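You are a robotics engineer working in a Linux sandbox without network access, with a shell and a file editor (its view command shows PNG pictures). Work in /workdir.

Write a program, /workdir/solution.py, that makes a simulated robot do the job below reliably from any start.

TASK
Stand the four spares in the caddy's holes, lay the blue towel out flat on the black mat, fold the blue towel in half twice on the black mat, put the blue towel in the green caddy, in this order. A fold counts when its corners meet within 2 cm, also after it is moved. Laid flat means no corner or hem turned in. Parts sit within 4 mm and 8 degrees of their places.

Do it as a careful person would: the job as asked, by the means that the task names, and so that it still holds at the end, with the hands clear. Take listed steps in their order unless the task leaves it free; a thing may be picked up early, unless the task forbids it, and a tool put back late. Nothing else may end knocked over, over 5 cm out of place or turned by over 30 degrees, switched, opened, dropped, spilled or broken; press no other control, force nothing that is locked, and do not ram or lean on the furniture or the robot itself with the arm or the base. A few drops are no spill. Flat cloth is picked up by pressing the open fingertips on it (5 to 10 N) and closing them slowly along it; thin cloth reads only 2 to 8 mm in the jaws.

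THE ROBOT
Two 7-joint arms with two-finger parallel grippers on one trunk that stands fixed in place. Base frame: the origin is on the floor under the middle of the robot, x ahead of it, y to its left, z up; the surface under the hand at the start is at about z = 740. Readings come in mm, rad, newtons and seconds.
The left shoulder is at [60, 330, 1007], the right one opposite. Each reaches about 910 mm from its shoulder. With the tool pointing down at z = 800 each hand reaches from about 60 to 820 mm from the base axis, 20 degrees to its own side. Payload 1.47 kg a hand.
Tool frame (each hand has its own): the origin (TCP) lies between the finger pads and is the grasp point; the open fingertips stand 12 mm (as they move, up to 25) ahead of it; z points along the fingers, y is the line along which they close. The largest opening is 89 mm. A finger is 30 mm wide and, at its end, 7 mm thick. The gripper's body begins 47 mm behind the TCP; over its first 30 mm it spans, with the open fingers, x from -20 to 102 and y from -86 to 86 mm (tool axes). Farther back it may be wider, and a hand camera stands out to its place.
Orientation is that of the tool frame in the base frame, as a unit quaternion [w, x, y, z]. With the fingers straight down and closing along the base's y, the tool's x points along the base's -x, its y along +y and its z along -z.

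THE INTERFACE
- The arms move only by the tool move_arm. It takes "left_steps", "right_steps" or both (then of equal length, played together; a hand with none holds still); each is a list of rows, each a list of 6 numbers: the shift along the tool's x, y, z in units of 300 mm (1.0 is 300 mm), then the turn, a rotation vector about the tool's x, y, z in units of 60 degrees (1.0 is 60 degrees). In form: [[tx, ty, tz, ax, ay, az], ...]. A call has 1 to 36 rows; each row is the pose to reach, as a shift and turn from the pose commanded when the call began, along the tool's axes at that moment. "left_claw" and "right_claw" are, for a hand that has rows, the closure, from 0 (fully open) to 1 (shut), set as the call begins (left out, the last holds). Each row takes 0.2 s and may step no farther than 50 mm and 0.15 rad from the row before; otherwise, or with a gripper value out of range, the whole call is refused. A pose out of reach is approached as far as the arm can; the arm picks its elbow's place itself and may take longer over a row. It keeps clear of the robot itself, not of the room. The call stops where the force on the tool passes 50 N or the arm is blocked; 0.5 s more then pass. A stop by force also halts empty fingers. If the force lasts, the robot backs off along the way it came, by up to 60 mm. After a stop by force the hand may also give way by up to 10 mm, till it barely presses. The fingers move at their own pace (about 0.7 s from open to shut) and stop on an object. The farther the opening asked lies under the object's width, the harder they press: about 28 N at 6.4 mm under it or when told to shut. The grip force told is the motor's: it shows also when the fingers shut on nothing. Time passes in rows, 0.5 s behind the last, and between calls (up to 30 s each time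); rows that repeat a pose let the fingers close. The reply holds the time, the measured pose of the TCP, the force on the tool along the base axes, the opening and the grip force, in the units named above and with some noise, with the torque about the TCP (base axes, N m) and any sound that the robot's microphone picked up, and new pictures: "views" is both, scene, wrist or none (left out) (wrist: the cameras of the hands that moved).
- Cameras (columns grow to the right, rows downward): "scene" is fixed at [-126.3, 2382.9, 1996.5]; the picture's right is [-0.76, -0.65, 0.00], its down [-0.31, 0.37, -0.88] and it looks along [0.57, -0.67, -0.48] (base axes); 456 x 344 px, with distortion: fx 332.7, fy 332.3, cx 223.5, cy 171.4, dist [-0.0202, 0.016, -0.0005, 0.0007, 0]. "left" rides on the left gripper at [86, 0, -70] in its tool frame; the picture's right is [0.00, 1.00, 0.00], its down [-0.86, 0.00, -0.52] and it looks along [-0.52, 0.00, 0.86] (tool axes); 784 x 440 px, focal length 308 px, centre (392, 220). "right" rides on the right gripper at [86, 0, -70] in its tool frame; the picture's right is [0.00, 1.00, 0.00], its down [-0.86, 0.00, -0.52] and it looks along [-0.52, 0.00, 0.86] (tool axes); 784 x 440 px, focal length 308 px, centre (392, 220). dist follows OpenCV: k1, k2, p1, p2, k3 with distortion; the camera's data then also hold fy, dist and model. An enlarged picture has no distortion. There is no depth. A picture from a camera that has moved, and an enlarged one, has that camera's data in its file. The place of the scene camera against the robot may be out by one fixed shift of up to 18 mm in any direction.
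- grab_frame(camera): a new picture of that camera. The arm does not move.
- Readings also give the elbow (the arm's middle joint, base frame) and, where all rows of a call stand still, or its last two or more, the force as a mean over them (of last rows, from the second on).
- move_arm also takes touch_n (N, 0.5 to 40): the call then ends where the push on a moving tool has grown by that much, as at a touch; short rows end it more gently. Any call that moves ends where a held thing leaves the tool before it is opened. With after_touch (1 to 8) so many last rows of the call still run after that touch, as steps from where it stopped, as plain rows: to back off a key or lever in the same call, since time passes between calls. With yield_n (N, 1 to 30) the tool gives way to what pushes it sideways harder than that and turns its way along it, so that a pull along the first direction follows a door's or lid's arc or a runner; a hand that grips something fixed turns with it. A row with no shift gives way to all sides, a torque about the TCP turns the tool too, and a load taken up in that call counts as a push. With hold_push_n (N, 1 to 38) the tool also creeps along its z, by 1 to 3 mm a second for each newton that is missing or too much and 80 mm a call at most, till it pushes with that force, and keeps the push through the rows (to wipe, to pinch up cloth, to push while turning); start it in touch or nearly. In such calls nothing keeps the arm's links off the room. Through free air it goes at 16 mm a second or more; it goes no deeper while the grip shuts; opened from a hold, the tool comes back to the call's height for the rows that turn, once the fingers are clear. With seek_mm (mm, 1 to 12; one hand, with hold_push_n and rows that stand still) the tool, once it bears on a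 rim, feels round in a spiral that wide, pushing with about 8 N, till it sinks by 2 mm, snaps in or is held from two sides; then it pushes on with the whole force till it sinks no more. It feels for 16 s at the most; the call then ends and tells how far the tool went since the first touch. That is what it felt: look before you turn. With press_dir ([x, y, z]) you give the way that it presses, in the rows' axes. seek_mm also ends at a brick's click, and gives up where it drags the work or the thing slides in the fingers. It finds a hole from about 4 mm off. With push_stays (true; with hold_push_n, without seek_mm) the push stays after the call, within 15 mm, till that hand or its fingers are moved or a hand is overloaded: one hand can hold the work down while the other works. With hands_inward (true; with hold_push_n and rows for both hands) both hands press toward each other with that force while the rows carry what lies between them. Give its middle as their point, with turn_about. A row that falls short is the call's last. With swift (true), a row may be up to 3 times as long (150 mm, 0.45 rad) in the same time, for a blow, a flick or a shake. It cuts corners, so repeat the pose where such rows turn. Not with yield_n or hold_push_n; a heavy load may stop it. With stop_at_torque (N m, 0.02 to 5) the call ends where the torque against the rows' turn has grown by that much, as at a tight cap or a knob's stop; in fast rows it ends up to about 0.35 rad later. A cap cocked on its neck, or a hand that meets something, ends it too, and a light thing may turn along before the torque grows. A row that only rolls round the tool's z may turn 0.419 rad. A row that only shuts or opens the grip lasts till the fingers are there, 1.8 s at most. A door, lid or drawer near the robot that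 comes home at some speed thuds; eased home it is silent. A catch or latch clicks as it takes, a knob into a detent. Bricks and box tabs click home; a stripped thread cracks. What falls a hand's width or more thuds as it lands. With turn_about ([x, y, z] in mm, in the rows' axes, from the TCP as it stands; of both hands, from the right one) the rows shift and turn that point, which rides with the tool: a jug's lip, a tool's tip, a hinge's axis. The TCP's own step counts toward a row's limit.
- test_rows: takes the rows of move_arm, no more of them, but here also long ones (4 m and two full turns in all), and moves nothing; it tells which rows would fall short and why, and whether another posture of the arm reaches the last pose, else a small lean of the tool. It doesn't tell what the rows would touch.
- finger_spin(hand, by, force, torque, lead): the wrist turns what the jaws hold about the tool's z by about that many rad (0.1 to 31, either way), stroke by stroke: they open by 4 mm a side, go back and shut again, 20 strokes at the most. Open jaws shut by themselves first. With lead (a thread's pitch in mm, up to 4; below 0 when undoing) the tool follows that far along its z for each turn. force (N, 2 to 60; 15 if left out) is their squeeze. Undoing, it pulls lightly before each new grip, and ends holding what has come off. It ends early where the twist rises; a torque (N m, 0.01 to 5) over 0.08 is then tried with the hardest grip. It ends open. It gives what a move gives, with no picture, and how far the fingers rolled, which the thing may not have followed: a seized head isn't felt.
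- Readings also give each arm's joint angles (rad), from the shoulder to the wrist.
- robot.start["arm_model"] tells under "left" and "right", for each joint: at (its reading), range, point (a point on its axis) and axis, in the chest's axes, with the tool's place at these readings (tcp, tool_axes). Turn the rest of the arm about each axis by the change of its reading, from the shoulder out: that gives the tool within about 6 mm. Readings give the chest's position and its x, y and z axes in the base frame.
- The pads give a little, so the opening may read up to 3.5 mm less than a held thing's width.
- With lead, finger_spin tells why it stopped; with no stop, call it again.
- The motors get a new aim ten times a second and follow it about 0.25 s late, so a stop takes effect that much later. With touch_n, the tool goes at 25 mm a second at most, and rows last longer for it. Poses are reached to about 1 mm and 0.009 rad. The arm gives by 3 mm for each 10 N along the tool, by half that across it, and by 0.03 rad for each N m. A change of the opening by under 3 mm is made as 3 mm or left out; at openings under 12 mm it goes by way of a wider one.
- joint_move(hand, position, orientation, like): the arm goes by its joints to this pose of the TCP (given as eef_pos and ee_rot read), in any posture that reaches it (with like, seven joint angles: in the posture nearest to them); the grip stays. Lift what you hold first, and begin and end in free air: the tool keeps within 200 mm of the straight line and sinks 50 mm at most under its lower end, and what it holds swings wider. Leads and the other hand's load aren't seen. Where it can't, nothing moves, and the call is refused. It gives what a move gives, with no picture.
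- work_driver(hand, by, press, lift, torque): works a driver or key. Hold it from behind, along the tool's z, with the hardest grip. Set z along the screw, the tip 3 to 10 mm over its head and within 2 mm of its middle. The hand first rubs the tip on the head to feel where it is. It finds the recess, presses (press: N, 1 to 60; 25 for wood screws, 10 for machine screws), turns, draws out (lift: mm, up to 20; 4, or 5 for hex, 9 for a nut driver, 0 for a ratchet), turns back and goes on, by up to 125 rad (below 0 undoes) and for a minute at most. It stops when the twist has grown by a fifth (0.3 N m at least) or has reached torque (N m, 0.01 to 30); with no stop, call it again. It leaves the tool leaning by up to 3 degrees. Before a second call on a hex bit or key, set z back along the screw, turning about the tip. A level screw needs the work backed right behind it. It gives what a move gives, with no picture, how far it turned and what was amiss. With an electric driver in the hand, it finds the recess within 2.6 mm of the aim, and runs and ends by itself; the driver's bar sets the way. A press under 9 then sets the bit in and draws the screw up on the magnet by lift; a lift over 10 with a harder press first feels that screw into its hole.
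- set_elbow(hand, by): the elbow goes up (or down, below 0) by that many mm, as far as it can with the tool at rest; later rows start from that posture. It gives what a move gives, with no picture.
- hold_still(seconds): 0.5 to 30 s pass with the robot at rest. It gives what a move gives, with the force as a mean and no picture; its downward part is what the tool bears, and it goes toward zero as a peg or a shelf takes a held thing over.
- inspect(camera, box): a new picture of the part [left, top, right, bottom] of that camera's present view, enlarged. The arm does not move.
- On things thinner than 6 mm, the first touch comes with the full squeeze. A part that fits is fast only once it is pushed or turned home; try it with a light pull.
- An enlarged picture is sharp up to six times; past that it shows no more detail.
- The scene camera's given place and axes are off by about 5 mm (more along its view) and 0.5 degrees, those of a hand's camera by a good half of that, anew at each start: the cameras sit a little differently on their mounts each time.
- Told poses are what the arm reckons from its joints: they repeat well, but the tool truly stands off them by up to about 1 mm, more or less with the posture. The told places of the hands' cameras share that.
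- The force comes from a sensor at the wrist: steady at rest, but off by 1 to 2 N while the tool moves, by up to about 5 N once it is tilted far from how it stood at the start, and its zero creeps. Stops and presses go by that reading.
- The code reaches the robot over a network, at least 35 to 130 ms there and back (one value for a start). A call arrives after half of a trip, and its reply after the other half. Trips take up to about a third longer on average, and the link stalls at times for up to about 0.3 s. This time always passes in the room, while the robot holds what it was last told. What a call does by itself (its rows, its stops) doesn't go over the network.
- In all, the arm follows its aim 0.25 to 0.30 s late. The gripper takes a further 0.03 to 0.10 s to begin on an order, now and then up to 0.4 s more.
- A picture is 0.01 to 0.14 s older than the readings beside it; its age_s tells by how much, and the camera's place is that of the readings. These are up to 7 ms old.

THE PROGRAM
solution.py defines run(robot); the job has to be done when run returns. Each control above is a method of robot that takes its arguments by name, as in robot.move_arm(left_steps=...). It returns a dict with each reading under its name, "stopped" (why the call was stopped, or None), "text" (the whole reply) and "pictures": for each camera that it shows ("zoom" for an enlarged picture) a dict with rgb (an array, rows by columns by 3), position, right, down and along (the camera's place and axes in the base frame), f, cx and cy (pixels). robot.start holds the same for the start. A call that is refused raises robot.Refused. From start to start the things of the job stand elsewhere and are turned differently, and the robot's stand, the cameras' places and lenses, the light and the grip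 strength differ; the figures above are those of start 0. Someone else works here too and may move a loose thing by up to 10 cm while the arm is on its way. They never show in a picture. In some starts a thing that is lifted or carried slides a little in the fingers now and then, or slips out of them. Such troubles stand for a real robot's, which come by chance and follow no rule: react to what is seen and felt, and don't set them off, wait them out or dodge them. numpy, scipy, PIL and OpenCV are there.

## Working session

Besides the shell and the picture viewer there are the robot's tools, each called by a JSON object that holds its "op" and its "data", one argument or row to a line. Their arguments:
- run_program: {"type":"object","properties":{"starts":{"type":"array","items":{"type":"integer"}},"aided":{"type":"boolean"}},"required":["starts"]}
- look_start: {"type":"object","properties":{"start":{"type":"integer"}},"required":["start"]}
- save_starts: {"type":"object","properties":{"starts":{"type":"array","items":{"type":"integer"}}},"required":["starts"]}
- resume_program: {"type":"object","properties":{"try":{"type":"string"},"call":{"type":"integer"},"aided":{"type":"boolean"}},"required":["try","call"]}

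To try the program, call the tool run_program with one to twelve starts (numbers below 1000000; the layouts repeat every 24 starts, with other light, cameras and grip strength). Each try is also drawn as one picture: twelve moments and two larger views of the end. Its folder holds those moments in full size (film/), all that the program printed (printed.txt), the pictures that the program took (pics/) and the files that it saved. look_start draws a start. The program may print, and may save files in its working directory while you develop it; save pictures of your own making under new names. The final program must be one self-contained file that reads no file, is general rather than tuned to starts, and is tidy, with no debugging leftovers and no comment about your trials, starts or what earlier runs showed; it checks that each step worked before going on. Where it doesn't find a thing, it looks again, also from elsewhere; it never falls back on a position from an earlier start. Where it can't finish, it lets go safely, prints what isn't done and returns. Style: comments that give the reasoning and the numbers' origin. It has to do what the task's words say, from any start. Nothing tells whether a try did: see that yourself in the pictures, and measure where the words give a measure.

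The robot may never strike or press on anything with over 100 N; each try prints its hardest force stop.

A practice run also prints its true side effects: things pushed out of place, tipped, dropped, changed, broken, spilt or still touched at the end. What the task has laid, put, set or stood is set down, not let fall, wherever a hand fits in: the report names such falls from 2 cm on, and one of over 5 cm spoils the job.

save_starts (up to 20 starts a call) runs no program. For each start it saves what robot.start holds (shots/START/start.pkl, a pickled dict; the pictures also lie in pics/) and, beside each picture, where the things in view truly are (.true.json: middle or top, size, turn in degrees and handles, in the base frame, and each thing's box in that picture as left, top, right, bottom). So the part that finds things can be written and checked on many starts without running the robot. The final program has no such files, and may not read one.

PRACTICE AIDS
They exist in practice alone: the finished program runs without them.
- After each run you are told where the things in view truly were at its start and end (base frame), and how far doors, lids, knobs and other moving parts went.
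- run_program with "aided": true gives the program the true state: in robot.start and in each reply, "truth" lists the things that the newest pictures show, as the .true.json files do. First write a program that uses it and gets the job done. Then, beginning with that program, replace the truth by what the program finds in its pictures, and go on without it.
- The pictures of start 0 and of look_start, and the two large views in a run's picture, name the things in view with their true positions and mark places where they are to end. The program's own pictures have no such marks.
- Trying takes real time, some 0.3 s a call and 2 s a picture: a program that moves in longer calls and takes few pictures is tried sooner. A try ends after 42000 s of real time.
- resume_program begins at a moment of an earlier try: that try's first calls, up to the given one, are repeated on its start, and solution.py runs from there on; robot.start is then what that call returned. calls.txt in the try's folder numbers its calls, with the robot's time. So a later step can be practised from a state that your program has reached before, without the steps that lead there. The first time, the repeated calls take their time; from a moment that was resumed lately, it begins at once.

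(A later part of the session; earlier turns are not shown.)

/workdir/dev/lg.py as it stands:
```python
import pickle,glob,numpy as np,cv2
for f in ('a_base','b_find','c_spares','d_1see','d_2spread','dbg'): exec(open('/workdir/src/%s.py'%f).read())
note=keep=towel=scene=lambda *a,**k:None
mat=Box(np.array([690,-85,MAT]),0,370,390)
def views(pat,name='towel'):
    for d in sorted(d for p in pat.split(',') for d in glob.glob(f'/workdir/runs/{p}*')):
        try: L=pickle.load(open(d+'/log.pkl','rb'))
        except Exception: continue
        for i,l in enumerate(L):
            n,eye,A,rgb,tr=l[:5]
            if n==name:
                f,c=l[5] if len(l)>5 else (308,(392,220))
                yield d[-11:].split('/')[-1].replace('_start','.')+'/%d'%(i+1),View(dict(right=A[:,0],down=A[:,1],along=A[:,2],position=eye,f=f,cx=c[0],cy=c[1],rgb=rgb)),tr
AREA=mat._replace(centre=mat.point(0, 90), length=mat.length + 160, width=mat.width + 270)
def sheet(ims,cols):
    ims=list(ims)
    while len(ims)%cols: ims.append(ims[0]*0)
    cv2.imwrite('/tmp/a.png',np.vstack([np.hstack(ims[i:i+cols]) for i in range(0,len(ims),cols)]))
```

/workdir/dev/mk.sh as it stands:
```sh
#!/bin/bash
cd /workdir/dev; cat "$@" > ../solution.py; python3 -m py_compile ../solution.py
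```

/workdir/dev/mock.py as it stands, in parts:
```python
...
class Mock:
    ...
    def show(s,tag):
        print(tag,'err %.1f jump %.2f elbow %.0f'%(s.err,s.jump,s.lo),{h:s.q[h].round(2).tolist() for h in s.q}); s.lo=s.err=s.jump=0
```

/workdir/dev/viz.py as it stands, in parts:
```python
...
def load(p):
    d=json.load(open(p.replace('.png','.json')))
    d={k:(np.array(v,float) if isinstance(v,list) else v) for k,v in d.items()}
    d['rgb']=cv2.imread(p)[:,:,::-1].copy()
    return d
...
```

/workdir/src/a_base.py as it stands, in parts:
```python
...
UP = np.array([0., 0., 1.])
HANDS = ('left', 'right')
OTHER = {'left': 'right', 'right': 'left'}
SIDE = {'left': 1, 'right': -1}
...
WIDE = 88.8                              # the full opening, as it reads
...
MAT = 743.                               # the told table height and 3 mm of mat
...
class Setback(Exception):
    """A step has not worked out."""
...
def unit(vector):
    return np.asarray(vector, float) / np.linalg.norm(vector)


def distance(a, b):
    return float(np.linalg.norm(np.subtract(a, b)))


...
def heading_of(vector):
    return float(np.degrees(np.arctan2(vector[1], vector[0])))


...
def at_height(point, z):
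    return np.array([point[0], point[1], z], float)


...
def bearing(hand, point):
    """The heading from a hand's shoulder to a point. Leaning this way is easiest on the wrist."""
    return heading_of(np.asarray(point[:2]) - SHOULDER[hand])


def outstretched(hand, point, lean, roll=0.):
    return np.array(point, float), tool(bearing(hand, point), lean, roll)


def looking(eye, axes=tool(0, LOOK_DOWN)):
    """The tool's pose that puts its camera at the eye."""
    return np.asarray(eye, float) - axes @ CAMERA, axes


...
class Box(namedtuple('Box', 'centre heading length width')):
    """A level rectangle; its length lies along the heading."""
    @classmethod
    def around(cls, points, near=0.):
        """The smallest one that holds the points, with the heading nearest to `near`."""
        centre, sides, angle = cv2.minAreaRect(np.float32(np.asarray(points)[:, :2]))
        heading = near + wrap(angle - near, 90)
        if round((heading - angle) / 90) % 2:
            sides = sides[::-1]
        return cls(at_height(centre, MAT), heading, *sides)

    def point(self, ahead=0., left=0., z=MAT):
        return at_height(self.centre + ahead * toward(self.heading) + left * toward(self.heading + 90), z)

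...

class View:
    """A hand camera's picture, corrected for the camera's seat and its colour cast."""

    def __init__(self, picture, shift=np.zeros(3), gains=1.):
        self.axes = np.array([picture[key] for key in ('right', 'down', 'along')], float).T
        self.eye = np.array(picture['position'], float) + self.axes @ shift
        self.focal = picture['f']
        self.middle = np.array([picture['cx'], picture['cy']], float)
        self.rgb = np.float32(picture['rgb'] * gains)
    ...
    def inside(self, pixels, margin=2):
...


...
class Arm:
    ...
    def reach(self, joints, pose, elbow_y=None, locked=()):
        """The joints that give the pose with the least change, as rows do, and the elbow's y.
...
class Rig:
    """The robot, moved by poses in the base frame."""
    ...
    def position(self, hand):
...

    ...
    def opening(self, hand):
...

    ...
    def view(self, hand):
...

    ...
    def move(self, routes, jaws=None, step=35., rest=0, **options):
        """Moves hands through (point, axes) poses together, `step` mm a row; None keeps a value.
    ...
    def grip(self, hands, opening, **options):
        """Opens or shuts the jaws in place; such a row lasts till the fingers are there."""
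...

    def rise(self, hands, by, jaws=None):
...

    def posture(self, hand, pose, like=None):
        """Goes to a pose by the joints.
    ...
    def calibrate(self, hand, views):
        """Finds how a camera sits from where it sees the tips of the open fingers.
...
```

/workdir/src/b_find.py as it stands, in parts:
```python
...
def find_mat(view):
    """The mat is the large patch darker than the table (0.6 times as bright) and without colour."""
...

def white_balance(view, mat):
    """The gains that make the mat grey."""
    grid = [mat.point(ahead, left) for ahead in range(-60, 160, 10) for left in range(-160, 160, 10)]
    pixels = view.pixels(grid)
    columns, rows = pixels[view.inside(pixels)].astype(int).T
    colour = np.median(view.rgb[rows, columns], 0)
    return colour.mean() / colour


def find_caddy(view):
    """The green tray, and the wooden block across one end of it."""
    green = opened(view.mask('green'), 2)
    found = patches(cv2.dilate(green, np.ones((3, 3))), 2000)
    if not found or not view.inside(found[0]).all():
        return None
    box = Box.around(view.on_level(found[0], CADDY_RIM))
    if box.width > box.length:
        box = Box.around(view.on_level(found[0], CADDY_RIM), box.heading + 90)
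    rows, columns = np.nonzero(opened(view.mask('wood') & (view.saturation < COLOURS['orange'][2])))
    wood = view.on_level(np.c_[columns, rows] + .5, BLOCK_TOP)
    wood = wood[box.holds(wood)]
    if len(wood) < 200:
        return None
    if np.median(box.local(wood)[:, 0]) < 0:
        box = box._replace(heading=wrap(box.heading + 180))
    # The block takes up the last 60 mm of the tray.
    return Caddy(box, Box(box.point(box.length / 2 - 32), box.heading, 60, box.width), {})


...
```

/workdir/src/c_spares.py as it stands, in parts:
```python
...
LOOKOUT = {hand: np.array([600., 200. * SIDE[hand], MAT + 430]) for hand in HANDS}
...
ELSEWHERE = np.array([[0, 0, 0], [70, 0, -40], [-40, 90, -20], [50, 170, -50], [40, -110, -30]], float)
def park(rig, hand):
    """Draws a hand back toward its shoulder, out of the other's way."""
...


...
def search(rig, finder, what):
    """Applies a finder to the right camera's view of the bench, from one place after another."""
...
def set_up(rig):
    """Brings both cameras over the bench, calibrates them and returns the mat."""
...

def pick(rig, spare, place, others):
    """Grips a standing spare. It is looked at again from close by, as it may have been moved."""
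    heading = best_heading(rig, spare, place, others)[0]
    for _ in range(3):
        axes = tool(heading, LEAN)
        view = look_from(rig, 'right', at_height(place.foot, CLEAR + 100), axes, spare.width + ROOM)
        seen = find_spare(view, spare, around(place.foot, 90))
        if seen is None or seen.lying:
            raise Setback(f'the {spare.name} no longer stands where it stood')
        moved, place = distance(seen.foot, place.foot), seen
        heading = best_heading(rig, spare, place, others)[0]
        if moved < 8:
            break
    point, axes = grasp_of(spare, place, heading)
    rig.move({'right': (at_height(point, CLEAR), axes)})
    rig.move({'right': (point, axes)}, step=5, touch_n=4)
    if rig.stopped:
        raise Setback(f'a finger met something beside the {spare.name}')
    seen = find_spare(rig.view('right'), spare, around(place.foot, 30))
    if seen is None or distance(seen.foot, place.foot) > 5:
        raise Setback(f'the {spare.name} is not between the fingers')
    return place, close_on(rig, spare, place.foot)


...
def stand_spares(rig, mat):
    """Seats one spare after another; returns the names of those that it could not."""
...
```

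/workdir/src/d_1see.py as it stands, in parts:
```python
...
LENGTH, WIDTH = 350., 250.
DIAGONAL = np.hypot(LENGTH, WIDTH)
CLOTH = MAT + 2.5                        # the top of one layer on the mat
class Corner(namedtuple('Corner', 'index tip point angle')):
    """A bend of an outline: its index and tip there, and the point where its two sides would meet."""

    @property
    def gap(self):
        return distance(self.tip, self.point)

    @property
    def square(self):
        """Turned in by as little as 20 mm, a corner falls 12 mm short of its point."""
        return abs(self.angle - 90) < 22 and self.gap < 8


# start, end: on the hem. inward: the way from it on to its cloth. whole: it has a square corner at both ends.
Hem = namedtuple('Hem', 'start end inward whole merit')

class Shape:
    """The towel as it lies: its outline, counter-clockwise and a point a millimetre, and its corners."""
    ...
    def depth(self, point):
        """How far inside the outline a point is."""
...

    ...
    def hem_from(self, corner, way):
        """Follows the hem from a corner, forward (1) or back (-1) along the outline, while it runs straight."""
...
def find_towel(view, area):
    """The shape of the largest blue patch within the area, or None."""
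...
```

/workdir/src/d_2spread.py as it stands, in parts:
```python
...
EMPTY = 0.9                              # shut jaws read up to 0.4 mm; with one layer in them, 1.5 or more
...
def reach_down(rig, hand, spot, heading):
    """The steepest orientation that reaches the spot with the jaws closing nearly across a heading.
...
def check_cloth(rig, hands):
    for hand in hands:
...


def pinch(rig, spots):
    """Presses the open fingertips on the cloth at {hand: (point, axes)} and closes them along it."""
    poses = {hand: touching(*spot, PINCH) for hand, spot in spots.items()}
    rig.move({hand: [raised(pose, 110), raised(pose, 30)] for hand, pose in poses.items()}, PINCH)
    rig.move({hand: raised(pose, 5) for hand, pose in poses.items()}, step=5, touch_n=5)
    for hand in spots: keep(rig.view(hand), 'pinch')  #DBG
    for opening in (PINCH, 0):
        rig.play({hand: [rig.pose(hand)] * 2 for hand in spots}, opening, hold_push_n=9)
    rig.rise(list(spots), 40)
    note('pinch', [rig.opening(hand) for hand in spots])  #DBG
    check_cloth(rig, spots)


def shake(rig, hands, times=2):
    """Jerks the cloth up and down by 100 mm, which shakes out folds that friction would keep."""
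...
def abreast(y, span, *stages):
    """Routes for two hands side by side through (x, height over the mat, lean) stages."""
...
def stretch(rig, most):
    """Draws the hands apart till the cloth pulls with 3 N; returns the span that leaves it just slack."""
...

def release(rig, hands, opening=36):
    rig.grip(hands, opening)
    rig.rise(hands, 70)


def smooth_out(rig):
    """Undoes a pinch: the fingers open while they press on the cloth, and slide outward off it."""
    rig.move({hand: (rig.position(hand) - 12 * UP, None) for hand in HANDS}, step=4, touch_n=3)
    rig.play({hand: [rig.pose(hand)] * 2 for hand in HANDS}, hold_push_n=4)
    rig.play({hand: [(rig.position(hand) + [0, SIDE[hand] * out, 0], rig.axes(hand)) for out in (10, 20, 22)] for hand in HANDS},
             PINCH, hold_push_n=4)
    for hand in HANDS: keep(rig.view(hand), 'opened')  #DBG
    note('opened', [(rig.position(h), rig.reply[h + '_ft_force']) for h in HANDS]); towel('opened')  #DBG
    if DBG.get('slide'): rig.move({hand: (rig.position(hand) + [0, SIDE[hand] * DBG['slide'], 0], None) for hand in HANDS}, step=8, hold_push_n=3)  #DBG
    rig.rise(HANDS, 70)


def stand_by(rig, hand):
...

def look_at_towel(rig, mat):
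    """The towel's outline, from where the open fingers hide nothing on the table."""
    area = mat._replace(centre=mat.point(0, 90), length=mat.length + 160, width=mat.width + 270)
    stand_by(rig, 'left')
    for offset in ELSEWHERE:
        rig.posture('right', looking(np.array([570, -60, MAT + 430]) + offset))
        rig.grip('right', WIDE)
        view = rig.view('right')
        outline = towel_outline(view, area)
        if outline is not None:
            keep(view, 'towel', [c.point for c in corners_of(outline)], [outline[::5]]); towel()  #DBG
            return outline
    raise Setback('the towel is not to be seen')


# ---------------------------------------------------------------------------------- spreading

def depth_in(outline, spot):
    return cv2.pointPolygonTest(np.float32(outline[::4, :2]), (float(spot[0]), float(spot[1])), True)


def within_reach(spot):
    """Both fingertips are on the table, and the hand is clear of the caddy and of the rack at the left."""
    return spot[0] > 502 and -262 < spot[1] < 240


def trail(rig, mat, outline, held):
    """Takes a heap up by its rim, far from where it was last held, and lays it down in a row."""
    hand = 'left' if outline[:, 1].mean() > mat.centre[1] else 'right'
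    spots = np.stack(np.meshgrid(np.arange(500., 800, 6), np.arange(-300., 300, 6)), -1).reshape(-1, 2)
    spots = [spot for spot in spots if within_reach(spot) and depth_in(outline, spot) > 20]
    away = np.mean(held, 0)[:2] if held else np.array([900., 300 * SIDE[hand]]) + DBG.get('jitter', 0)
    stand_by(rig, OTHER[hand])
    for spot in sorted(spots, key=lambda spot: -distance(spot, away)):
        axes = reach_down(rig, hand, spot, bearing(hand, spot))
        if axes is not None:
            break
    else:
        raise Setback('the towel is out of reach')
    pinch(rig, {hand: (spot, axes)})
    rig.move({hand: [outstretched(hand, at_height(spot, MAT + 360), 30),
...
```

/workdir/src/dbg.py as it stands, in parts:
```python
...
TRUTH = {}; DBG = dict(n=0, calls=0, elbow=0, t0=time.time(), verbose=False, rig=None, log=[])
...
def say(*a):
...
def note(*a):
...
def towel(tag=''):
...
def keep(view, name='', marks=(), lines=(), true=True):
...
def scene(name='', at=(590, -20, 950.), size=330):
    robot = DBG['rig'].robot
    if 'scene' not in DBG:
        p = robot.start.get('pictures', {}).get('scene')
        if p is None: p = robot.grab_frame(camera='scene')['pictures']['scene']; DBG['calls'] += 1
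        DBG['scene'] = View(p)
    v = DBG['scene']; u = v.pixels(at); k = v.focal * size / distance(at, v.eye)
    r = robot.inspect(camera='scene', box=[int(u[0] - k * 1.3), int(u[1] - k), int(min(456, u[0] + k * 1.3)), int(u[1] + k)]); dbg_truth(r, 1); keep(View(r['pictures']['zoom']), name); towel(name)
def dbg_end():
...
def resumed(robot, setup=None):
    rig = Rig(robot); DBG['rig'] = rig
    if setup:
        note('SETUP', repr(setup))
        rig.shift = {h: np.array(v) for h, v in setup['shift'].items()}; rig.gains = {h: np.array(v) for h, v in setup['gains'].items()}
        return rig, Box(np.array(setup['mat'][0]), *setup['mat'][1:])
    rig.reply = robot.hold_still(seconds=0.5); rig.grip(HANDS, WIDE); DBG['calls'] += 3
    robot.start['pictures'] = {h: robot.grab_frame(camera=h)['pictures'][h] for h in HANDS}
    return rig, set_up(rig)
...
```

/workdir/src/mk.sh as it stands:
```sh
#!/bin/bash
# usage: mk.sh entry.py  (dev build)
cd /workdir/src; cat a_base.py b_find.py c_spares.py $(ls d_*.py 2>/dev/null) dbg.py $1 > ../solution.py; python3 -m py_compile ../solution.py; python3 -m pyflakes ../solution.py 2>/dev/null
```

```bash
cd /workdir/src; python3 - <<'P'
import re
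s=open('b_find.py').read()
old=s[s.index('def white_balance'):s.index('def find_caddy')]
new='''def white_balance(view, area):
    """The gains that make an area grey on the whole."""
    grid = [area.point(ahead * area.length, left * area.width)
            for ahead in np.linspace(-0.2, 0.4, 20) for left in np.linspace(-0.4, 0.4, 30)]
    pixels = view.pixels(grid)
    columns, rows = pixels[view.inside(pixels)].astype(int).T
    colour = np.median(view.rgb[rows, columns], 0)
    return colour.mean() / colour


'''
open('b_find.py','w').write(s.replace(old,new))
s=open('c_spares.py').read()
old=s[s.index("    for hand in HANDS:\n        rig.calibrate"):s.index("    note('SETUP'")]
new='''    views = {hand: rig.view(hand) for hand in HANDS}
    for hand in HANDS:
        rig.calibrate(hand, [View(rig.robot.start['pictures'][hand]), views[hand]])
    park(rig, 'left')
    # The bench as a whole is grey enough to find the mat by; the mat then gives the exact balance.
    rig.gains['right'] = white_balance(views['right'], around(LOOKOUT['right'] + [90, 150, 0], 400))
    mat = search(rig, find_mat, 'the mat')
    rig.gains = {hand: white_balance(views[hand], mat) for hand in HANDS}
'''
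s=s.replace(old,new)
old=s[s.index("def around("):s.index("def pick(")]
s=s.replace(old,'')
open('c_spares.py','w').write(s)
a=open('a_base.py').read()
a=a.replace("class View:",old+"class View:")
open('a_base.py','w').write(a)

s=open('d_1see.py').read()
old=s[s.index("    @property\n    def square"):s.index("# start, end")]
new='''    @property
    def square(self):
        """Whether it looks like one of the towel's own corners, if perhaps a curled one."""
        return abs(self.angle - 90) < 24 and self.gap < 14

    @property
    def sharp(self):
        """Turned in by as little as 20 mm, a corner falls 12 mm short of its point."""
        return abs(self.angle - 90) < 14 and self.gap < 8


'''
s=s.replace(old,new)
open('d_1see.py','w').write(s)
P
python3 - <<'P'
s=open('/workdir/src/d_2spread.py').read()
head=s[:s.index('def look_at_towel')]
head=head.replace("    if DBG.get('slide'): rig.move({hand: (rig.position(hand) + [0, SIDE[hand] * DBG['slide'], 0], None) for hand in HANDS}, step=8, hold_push_n=3)  #DBG\n","")
head=head.replace("    for hand in HANDS: keep(rig.view(hand), 'opened')  #DBG\n    note('opened', [(rig.position(h), rig.reply[h + '_ft_force']) for h in HANDS]); towel('opened')  #DBG\n","")
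head=head.replace("    for hand in spots: keep(rig.view(hand), 'pinch')  #DBG\n","")
tail='''def look_at_towel(rig, mat):
    """The towel's shape, from where the open fingers hide nothing on the table."""
    area = mat._replace(centre=mat.point(0, 90), length=mat.length + 160, width=mat.width + 270)
    stand_by(rig, 'left')
    for offset in ELSEWHERE:
        rig.posture('right', looking(np.array([570, -60, MAT + 430]) + offset))
        rig.grip('right', WIDE)
        shape = find_towel(rig.view('right'), area)
        if shape is not None:
            keep(shape.view, 'towel', [c.point for c in shape.corners]); towel()  #DBG
            return shape
    raise Setback('the towel is not to be seen')


def lay_in_row(rig, hand):
    """Shakes out what one hand holds and draws it down across the mat."""
    rig.move({hand: [outstretched(hand, at_height(rig.position(hand), MAT + 360), 30),
                     outstretched(hand, (630, -170 * SIDE[hand], MAT + 360), 40)]})
    shake(rig, [hand])
    rig.move({hand: [outstretched(hand, (630, 70 * SIDE[hand], MAT + 80), 10),
                     outstretched(hand, (630, 130 * SIDE[hand], MAT + 45), 0)]})


def put_down(rig):
    """Frees both hands. What they hold aloft is first laid on the table. Returns where they let go."""
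    holding = [hand for hand in HANDS if EMPTY < rig.opening(hand) < 20]
    aloft = [hand for hand in holding if rig.position(hand)[2] > MAT + 110]
    if len(aloft) == 2:
        span = min(distance(*map(rig.position, HANDS)), 300)
        rig.move(abreast(-40, span, (540, 370, 10), (560, 200, 10), (700, 45, 10)))
    elif aloft:
        stand_by(rig, OTHER[aloft[0]])
        lay_in_row(rig, aloft[0])
    held = [rig.position(hand) for hand in holding]
    low = [hand for hand in HANDS if rig.position(hand)[2] < MAT + 110]
    if low:
        rig.move({hand: (at_height(rig.position(hand), MAT + 45), None) for hand in low}, step=5, touch_n=3)
        release(rig, low)
    return held


# ---------------------------------------------------------------------------------- spreading

def within_reach(spot):
    """Both fingertips are on the table, and the hand is clear of the caddy and of the rack at the left."""
    return spot[0] > 502 and -262 < spot[1] < 240


def trail(rig, mat, shape, held):
    """Takes a heap up by its rim, far from where it was last held, and lays it down in a row."""
    hand = 'left' if shape.middle[1] > mat.centre[1] else 'right'
    spots = np.stack(np.meshgrid(np.arange(500., 900, 6), np.arange(-300., 300, 6)), -1).reshape(-1, 2)
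    spots = [spot for spot in spots if within_reach(spot) and shape.depth(spot) > 20]
    away = np.mean(held, 0)[:2] if held else np.array([900., 300 * SIDE[hand]]) + DBG.get('jitter', 0)
    stand_by(rig, OTHER[hand])
    for spot in sorted(spots, key=lambda spot: -distance(spot, away)):
        axes = reach_down(rig, hand, spot, bearing(hand, spot))
        if axes is not None:
            pinch(rig, {hand: (spot, axes)})
            lay_in_row(rig, hand)
            return put_down(rig)
    raise Setback('the towel is out of reach')


def grips_at(rig, spots):
    """{hand: (spot, axes)} with the jaws closing along the line between two spots, if both hands get there."""
    left, right = sorted(spots, key=lambda spot: -spot[1])
    # The hands are 130 mm wide, and one cannot work behind the other.
    if distance(left, right) > 150 and left[1] - right[1] > 0.5 * distance(left, right):
        grips = {hand: (spot, reach_down(rig, hand, spot, heading_of(left - right) - 90))
                 for hand, spot in zip(HANDS, (left, right))}
        if all(within_reach(spot) and axes is not None for spot, axes in grips.values()):
            return grips


def hem_spots(shape, hem, inset):
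    """Where to pinch both ends of a hem: 37 mm along it, the outer finger is well on the cloth."""
    way = unit(hem.end - hem.start)
    spots = hem.start + 37 * way, hem.end - 37 * way
    # A hem that bows leaves the straight line by up to 10 mm.
    return [spot + (inset - (shape.depth(spot) if abs(shape.depth(spot)) < 10 else 0)) * hem.inward for spot in spots]


def tip_spots(shape, first, second, inset):
    """Where to pinch two tips of any shape."""
    way = unit(second.tip - first.tip)
    asides = np.array(sorted(range(-24, 25, 2), key=abs))[:, None] * np.cross(UP, way)
    return [max(spot + asides, key=lambda spot: min(shape.depth(spot), inset))
            for spot in (first.tip + 30 * way, second.tip - 30 * way)]


def best_grips(rig, shape, held, inset):
    """Where the two hands should take the towel next, or None.

    What hung lowest at the last lay is a true corner and lies open; where it was held it may be
    bunched. Held by a hem that starts at such a corner, all the rest of the towel hangs free.
    """
    def freshness(corner):
        return min(150, *(distance(corner.tip[:2], point[:2]) for point in held))

    hems = [shape.hem_from(corner, way) for corner in shape.corners if corner.square and freshness(corner) > 90
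            for way in (1, -1)]
    # Held by a short hem, the towel would only come to lie lengthwise, with its long hems out of reach.
    hems = [hem for hem in hems if not (hem.whole and distance(hem.start, hem.end) < WIDTH + 12)]
    DBG['hems'] = hems  #DBG
    choices = [hem_spots(shape, hem, inset) for hem in sorted(hems, key=lambda hem: -hem.merit)]
    pairs = sorted(combinations(shape.corners, 2),
                   key=lambda pair: -distance(pair[0].tip, pair[1].tip) - sum(map(freshness, pair)) / 2)
    choices += [tip_spots(shape, *pair, inset) for pair in pairs]
    return next(filter(None, (grips_at(rig, spots) for spots in choices)), None)


def lay_out(rig, mat, shape, grips):
    """Lifts the towel by two spots, pulls it taut between them and lays it on the mat."""
    pinch(rig, grips)
    left, right = (grips[hand][0] for hand in HANDS)
    span = distance(left, right) - 40
    rig.move(abreast(-20, span, (590, 370, 10)))
    span = stretch(rig, DIAGONAL)
    rig.move(abreast(-20, span - 15, (590, 370, 10)))
    shake(rig, HANDS)
    span = stretch(rig, DIAGONAL)
    if DBG.get('scene'): scene('hung')  #DBG
    # A long hem is held with a span of 290 mm. Any more has to stay off the caddy, any less within reach.
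    y = mat.centre[1] + abs(span - 290) / 2 * (abs(span - 290) > 20)
    near = mat.point(-mat.length / 2)[0]
    # The cloth is to trail on the side that it leaves the jaws by, else it is bent double there.
    if np.cross(shape.middle - right, left - right)[2] > 0:
        note('lay back')  #DBG
        rig.move(abreast(y, span, (near + 300, 310, 35), (near + 300, 280, 35)), rest=2)
        rig.move(abreast(y, span, (near + 105, 65, 5), (near + 40, 34, 0)), step=25)
    else:
        # Drawn on over the table's edge, 25 mm before the mat. The longer the line between the
        # hands, the shorter is what hangs from it.
        note('draw on')  #DBG
        end = near + min(LENGTH * WIDTH / (span + 80), 260) + 15
        rig.move(abreast(y, span, (near - 85, 370, 0), (near - 85, 90, 0)), rest=2)
        rig.move(abreast(y, span, (end - 90, 60, 8), (end, 36, np.interp(end, [700, 790], [5, 22]))), step=25)
    check_cloth(rig, HANDS)
    held = [rig.position(hand) for hand in HANDS]
    smooth_out(rig)
    return held


def lies_flat(shape):
    """A hem that is turned in by 15 mm takes 4 percent off the area."""
    return shape.area > 0.96 and len(shape.corners) == 4 and all(corner.sharp for corner in shape.corners)


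def spread(rig, mat):
    """Lays the towel out again and again, each time by better spots, till it is flat; returns its shape."""
    held, misses = [], 0
    for _ in range(DBG.get('rounds', 16)):
        shape = look_at_towel(rig, mat)
        note('area', shape.area * 100, TRUTH.get('blue towel', {}).get('lies_open', 0) * 100, [(int(c.angle), int(c.gap)) for c in shape.corners], Box.around(shape.outline), 'real', time.time() - DBG['t0'])  #DBG
        DBG.setdefault('areas', []).append(int(shape.area * 100))  #DBG
        if lies_flat(shape):
            return shape
        try:
            # 13 mm inside a hem a finger is just on the cloth with its whole width. Held any
            # farther in the hem flops over, so that is done only after a pinch has missed.
            grips = held and best_grips(rig, shape, held, 13 + 6 * min(misses, 3))
            if grips: show_grips(shape, grips)  #DBG
            held, misses = lay_out(rig, mat, shape, grips) if grips else trail(rig, mat, shape, held), 0
        except Setback as setback:
            print(f'Trying again: {setback}.')
            note('SETBACK', setback)  #DBG
            aloft = max(rig.position(hand)[2] for hand in HANDS if rig.opening(hand) < 20) > MAT + 110 if min(map(rig.opening, HANDS)) < 20 else False
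            where = put_down(rig)
            held, misses = where or held if aloft else held, misses + 1
    raise Setback('the towel would not lie flat')
'''
open('/workdir/src/d_2spread.py','w').write(head+tail)
d=open('/workdir/src/dbg.py').read()
d+='''
def show_grips(shape, grips):
    p = 'top%03d.png' % DBG['n']; o = cv2.imread(p); P = lambda q: tuple(map(int, shape.view.pixels(q)))
    for h, (q, R) in grips.items():
        q = at_height(q, CLOTH)
        for sg in (1, -1): cv2.line(o, P(q + sg * 25 * R[:, 1] + 15 * R[:, 0]), P(q + sg * 25 * R[:, 1] - 15 * R[:, 0]), (255, 0, 255), 2)
    cv2.imwrite(p, o)
'''
d=d.replace("if 'scene' not in DBG:","if 'sview' not in DBG:").replace("DBG['scene'] = View(p)","DBG['sview'] = View(p)").replace("v = DBG['scene']","v = DBG['sview']")
open('/workdir/src/dbg.py','w').write(d)
P
cd /workdir/src; cat ../dev/mock.py ../dev/m4.py; ls ../shots | head -30
```

```text
# kinematic stand-in for smoke tests: no pictures of its own
import pickle,numpy as np
class Mock:
    class Refused(Exception): pass
    def __init__(s,G,start=0):
        s.G=G; s.start=pickle.load(open(f'/workdir/shots/{start}/start.pkl','rb')); s.t=0
        s.arm={h:G['Arm'](s.start['arm_model'][h],np.array(s.start['chest position'])) for h in('left','right')}
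        s.q={h:np.array(s.start[h+'_joint angles']) for h in s.arm}; s.o={h:88.8 for h in s.arm}; s.lo=0; s.err=0; s.jump=0
    def rep(s):
        r=dict(clock=s.t,stopped=None)
        for h in s.arm:
            p,R,pv,_=s.arm[h].forward(s.q[h]); x,y,z,w=s.G['Rotation'].from_matrix(R).as_quat()
            r.update({h+'_eef_pos':p,h+'_ee_rot':[w,x,y,z],h+'_joint angles':s.q[h],h+'_elbow':pv[3],h+'_opening':s.o[h],h+'_ft_force':[0,0,0]})
        return r
    def joint_move(s,hand,position,orientation,like):
        w,x,y,z=orientation; s.q[hand]=s.arm[hand].reach(np.array(like),(np.array(position),s.G['Rotation'].from_quat([x,y,z,w]).as_matrix()))[0]; s.t+=2; return s.rep()
    def set_elbow(s,hand,by):
        a=s.arm[hand]; q=s.q[hand]; pose=a.forward(q)[:2]
        for d in (8,-8):
            for _ in range(60):
                e=a.forward(q)[2][3]; q2=a.reach(q,pose,e[1]+d)[0]
                if a.forward(q2)[2][3][2]<=e[2]+0.01: break
                q=q2
        s.q[hand]=q; return s.rep()
    def move_arm(s,**k):
        for h in s.arm:
            if h+'_steps' not in k: continue
            p,R=s.arm[h].forward(s.q[h])[:2]
            if h+'_claw' in k: s.o[h]=88.8*(1-k[h+'_claw'])
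            for r in k[h+'_steps']:
                pose=(p+R@r[:3]*300,R@s.G['Rotation'].from_rotvec(np.radians(np.array(r[3:])*60)).as_matrix())
                q,e=s.arm[h].reach(s.q[h],pose); s.jump=max(s.jump,np.abs(q-s.q[h]).max()); s.q[h]=q
                P,Q=s.arm[h].forward(q)[:2]; s.err=max(s.err,np.linalg.norm(P-pose[0]),200*np.linalg.norm(s.G['turn_between'](Q,pose[1])))
                if h=='right': s.lo=min(s.lo,e)
            n=len(k[h+'_steps'])
        s.t+=.2*n+.5; return s.rep()
    def show(s,tag):
        print(tag,'err %.1f jump %.2f elbow %.0f'%(s.err,s.jump,s.lo),{h:s.q[h].round(2).tolist() for h in s.q}); s.lo=s.err=s.jump=0
from mock import *
for f in ('a_base','b_find','c_spares','d_1see','d_2spread','dbg'): exec(open('../src/%s.py'%f).read())
m=Mock(globals()); rig=Rig(m); note=lambda *a:print('   ',*a); scene=keep=towel=lambda *a,**k:None
EMPTY=-1
mat=Box(np.array([690,-85,MAT]),0,370,390)
om=rig.move
def mv(*a,**k):
    try: om(*a,**k)
    except Setback as e: print('  !!',e)
    import inspect; f=inspect.stack()[1]
    if m.err>2 or m.jump>0.35 or m.lo<-378: m.show(f'{f.function}:{f.lineno}')
    m.lo=m.err=m.jump=0
rig.move=mv
rig.view=lambda h:None
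def poly(P):
    P=np.array([[*p,CLOTH] for p in P+P[:1]],float); a=np.r_[0,np.cumsum(np.linalg.norm(np.diff(P,axis=0),axis=1))]
    p=np.array([np.interp(np.arange(a[-1]),a,c) for c in P.T]).T
    return p if cv2.contourArea(np.float32(p[:,:2]),True)>0 else p[::-1]
def home():
    stand_by(rig,'left'); rig.posture('right', looking(np.array([560, -60, MAT + 430])))
home(); print(trail(rig,mat,poly([(650,150),(800,150),(800,290),(650,290)]),None))
home(); print(trail(rig,mat,poly([(650,-250),(800,-250),(800,-90),(650,-90)]),[(700,-100)]))
for P,held,sp in (([(630,190),(570,0),(630,-150),(690,0)],[(630,170)],300),([(720,170),(517,25),(560,-45),(517,-115),(720,-260)],[(700,150),(700,-240)],320),
   ([(770,90),(520,90),(520,-260),(770,-260)],[(750,70),(750,-240)],320),([(830,40),(490,40),(490,-210),(830,-210)],[(800,20),(800,-190)],400),([(770,90),(520,90),(520,-260),(770,-260)],[(530,70),(530,-240)],220)):
    home(); o=poly(P); g=best_pair(rig,o,held)
    if g:
        def stretch(rig,most):
            rig.move({h:(rig.position(h)*[1,0,1]+[0,-20+SIDE[h]*sp/2,0],None) for h in HANDS}); return sp-14
        print(lay_out(rig,mat,o,g))
0
1
10
11
12
13
14
15
16
17
18
19
2
20
21
22
23
3
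4
5
6
7
8
9
```

```bash
cd /workdir/src; python3 - <<'P'
s=open('d_2spread.py').read()
old=s[s.index('def lay_in_row'):s.index('# ---------------------------------------------------------------------------------- spreading')]
new='''def lay_in_row(rig, hand):
    """Shakes out what one hand holds and draws it down across the mat; returns where it let go."""
    rig.move({hand: [outstretched(hand, at_height(rig.position(hand), MAT + 360), 30),
                     outstretched(hand, (630, -170 * SIDE[hand], MAT + 360), 40)]})
    shake(rig, [hand])
    rig.move({hand: [outstretched(hand, (630, 70 * SIDE[hand], MAT + 80), 10),
                     outstretched(hand, (630, 130 * SIDE[hand], MAT + 45), 0)]})
    return release(rig, [hand])


def put_down(rig):
    """Frees the hands after a setback. Cloth that hangs from them is laid on the mat first.

    Returns where they then let it go, or None if none was hanging.
    """
    low = [hand for hand in HANDS if rig.position(hand)[2] < MAT + 110]
    aloft = [hand for hand in HANDS if EMPTY < rig.opening(hand) < 20 and hand not in low]
    if low:
        rig.move({hand: (at_height(rig.position(hand), MAT + 45), None) for hand in low}, step=5, touch_n=3)
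        release(rig, low)
    if len(aloft) == 2:
        span = min(distance(*map(rig.position, HANDS)), 300)
        rig.move(abreast(-40, span, (540, 370, 10), (560, 200, 10), (700, 45, 10)))
        return release(rig, HANDS)
    if aloft:
        stand_by(rig, OTHER[aloft[0]])
        return lay_in_row(rig, aloft[0])


'''
s=s.replace(old,new)
s=s.replace('''def release(rig, hands, opening=36):
    rig.grip(hands, opening)
    rig.rise(hands, 70)
''','''def release(rig, hands, opening=36):
    """Lets go and draws off; returns where."""
    points = [rig.position(hand) for hand in hands]
    rig.grip(hands, opening)
    rig.rise(hands, 70)
    return points
''')
s=s.replace('''            lay_in_row(rig, hand)
            return put_down(rig)
''','''            return lay_in_row(rig, hand)
''')
old=s[s.index("            aloft = max(rig"):s.index("    raise Setback('the towel would not")]
s=s.replace(old,"            held, misses = put_down(rig) or held, misses + 1\n")
open('d_2spread.py','w').write(s)
P
cat > t3.py <<'P'
def run(robot):
    rig = Rig(robot)
    DBG['rounds'] = 9
    try:
        mat = set_up(rig)
        say('left', stand_spares(rig, mat))
        note('SPARES DONE')
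        spread(rig, mat)
    except Setback as e: say('SETBACK', e)
    finally: say(DBG.get('areas')); dbg_end()
P
cat > ../dev/m4.py <<'P'
from mock import *
for f in ('a_base','b_find','c_spares','d_1see','d_2spread','dbg'): exec(open('../src/%s.py'%f).read())
m=Mock(globals()); rig=Rig(m); note=lambda *a:print('   ',*a); scene=keep=towel=lambda *a,**k:None
EMPTY=-1
mat=Box(np.array([690,-85,MAT]),0,370,390)
om=rig.move
def mv(*a,**k):
    try: om(*a,**k)
    except Setback as e: print('  !!',e)
    import inspect; f=inspect.stack()[1]
    if m.err>2 or m.jump>0.35 or m.lo<-378: m.show(f'{f.function}:{f.lineno}')
    m.lo=m.err=m.jump=0
rig.move=mv
rig.view=lambda h:None
class FV:
    rgb=np.zeros((440,784,3),np.float32)+100
    def on_level(s,p,z): return np.c_[p,np.full(len(p),z)]
    def pixels(s,p): return p[...,:2]*0+100
def poly(P):
    P=np.array(P+P[:1],float); a=np.r_[0,np.cumsum(np.linalg.norm(np.diff(P,axis=0),axis=1))]
    return Shape(FV(),np.array([np.interp(np.arange(a[-1]),a,c) for c in P.T]).T)
def home():
    stand_by(rig,'left'); rig.posture('right', looking(np.array([560, -60, MAT + 430])))
if __name__=='__main__':
  home(); print(trail(rig,mat,poly([(650,150),(800,150),(800,290),(650,290)]),None))
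  home(); print(trail(rig,mat,poly([(650,-250),(800,-250),(800,-90),(650,-90)]),[(700,-100)]))
  for P,held,sp in (([(630,190),(570,0),(630,-150),(690,0)],[(630,170)],300),([(720,170),(517,25),(560,-45),(517,-115),(720,-260)],[(700,150),(700,-240)],160),([(720,170),(517,25),(560,-45),(517,-115),(720,-260)],[(700,150),(700,-240)],390),
   ([(770,90),(520,90),(520,-260),(770,-260)],[(750,70),(750,-240)],300),([(830,40),(490,40),(490,-210),(830,-210)],[(800,20),(800,-190)],400),([(770,90),(520,90),(520,-260),(770,-260)],[(530,70),(530,-240)],220),([(770,90),(520,90),(520,-260),(770,-260)],[(530,70),(530,-240)],300)):
    home(); o=poly(P); g=best_grips(rig,o,held,13)
    if g:
        def stretch(rig,most):
            rig.move({h:(rig.position(h)*[1,0,1]+[0,-20+SIDE[h]*sp/2,0],None) for h in HANDS}); return sp-10
        print(lay_out(rig,mat,o,g))
P
cd ../dev; python3 m4.py; cd ../src; ./mk.sh t3.py
cd ../dev; cat > fm.py <<'P'
exec(open('/workdir/dev/lg.py').read())
import json
from PIL import Image
for d in sorted(glob.glob('/workdir/runs/056_start1[135]')):
    for p in sorted(glob.glob(d+'/pics/*right.png'))[1:3]:
        j=json.load(open(p[:-3]+'json')); j['rgb']=np.array(Image.open(p).convert('RGB')); 
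        v=View(j); g=white_balance(v,around(LOOKOUT['right']+[90,150,0],400)); m=find_mat(View(j,gains=g)); print(p[-30:],v.eye,g*100,m, m and white_balance(v,m)*100)
P
python3 fm.py
```

```text
    pinch [0.0]
[array([630., 130., 788.])]
    pinch [0.0]
[array([ 630., -130.,  788.])]
    pinch [0.0, 0.0]
    lay back
[array([545.,  60., 777.]), array([ 545., -230.,  777.])]
    pinch [0.0, 0.0]
    lay back
[array([545.,  60., 777.]), array([545., -90., 777.])]
    pinch [0.0, 0.0]
    lay back
[array([545., 150., 777.]), array([ 545., -230.,  777.])]
    pinch [0.0, 0.0]
    lay back
[array([545.,  60., 777.]), array([ 545., -230.,  777.])]
    pinch [0.0, 0.0]
    draw on
[array([706.2, 160. , 779. ]), array([ 706.2, -230. ,  779. ])]
    pinch [0.0, 0.0]
    draw on
[array([780.,  60., 779.]), array([ 780., -150.,  779.])]
    pinch [0.0, 0.0]
    draw on
[array([756.5,  60. , 779. ]), array([ 756.5, -230. ,  779. ])]
056_start11/pics/005_right.png [ 599.6 -200.3 1173.3] [ 92.4 100.5 108.3] Box(centre=array([687., -84., 743.]), heading=0.0, length=366.0, width=388.0) [ 92.4 100.5 108.3]
056_start11/pics/009_right.png [ 600.9 -200.6 1172.9] [ 92.6 100.5 108.1] Box(centre=array([687., -84., 743.]), heading=0.0, length=366.0, width=388.0) [ 93.4 100.  107.6]
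056_start13/pics/005_right.png [ 600.5 -200.8 1172.8] [ 89.3  98.7 115.4] Box(centre=array([690., -85., 743.]), heading=0.0, length=367.99993896484375, width=389.99993896484375) [ 89.7  99.1 114.1]
056_start13/pics/009_right.png [ 599.  -200.1 1173.3] [ 90.   98.8 114.1] Box(centre=array([690., -85., 743.]), heading=0.0, length=367.99993896484375, width=389.99993896484375) [ 90.   98.8 114.1]
056_start15/pics/005_right.png [ 599.6 -200.7 1172.9] [ 95.7  98.9 106. ] Box(centre=array([687., -84., 743.]), heading=0.0, length=362.0, width=384.0) [ 95.6  98.9 106.1]
056_start15/pics/009_right.png [ 600.4 -200.  1172.7] [ 95.   99.5 106.1] Box(centre=array([687., -83., 743.]), heading=0.0, length=362.0, width=382.0) [ 94.9  99.5 106.2]
```

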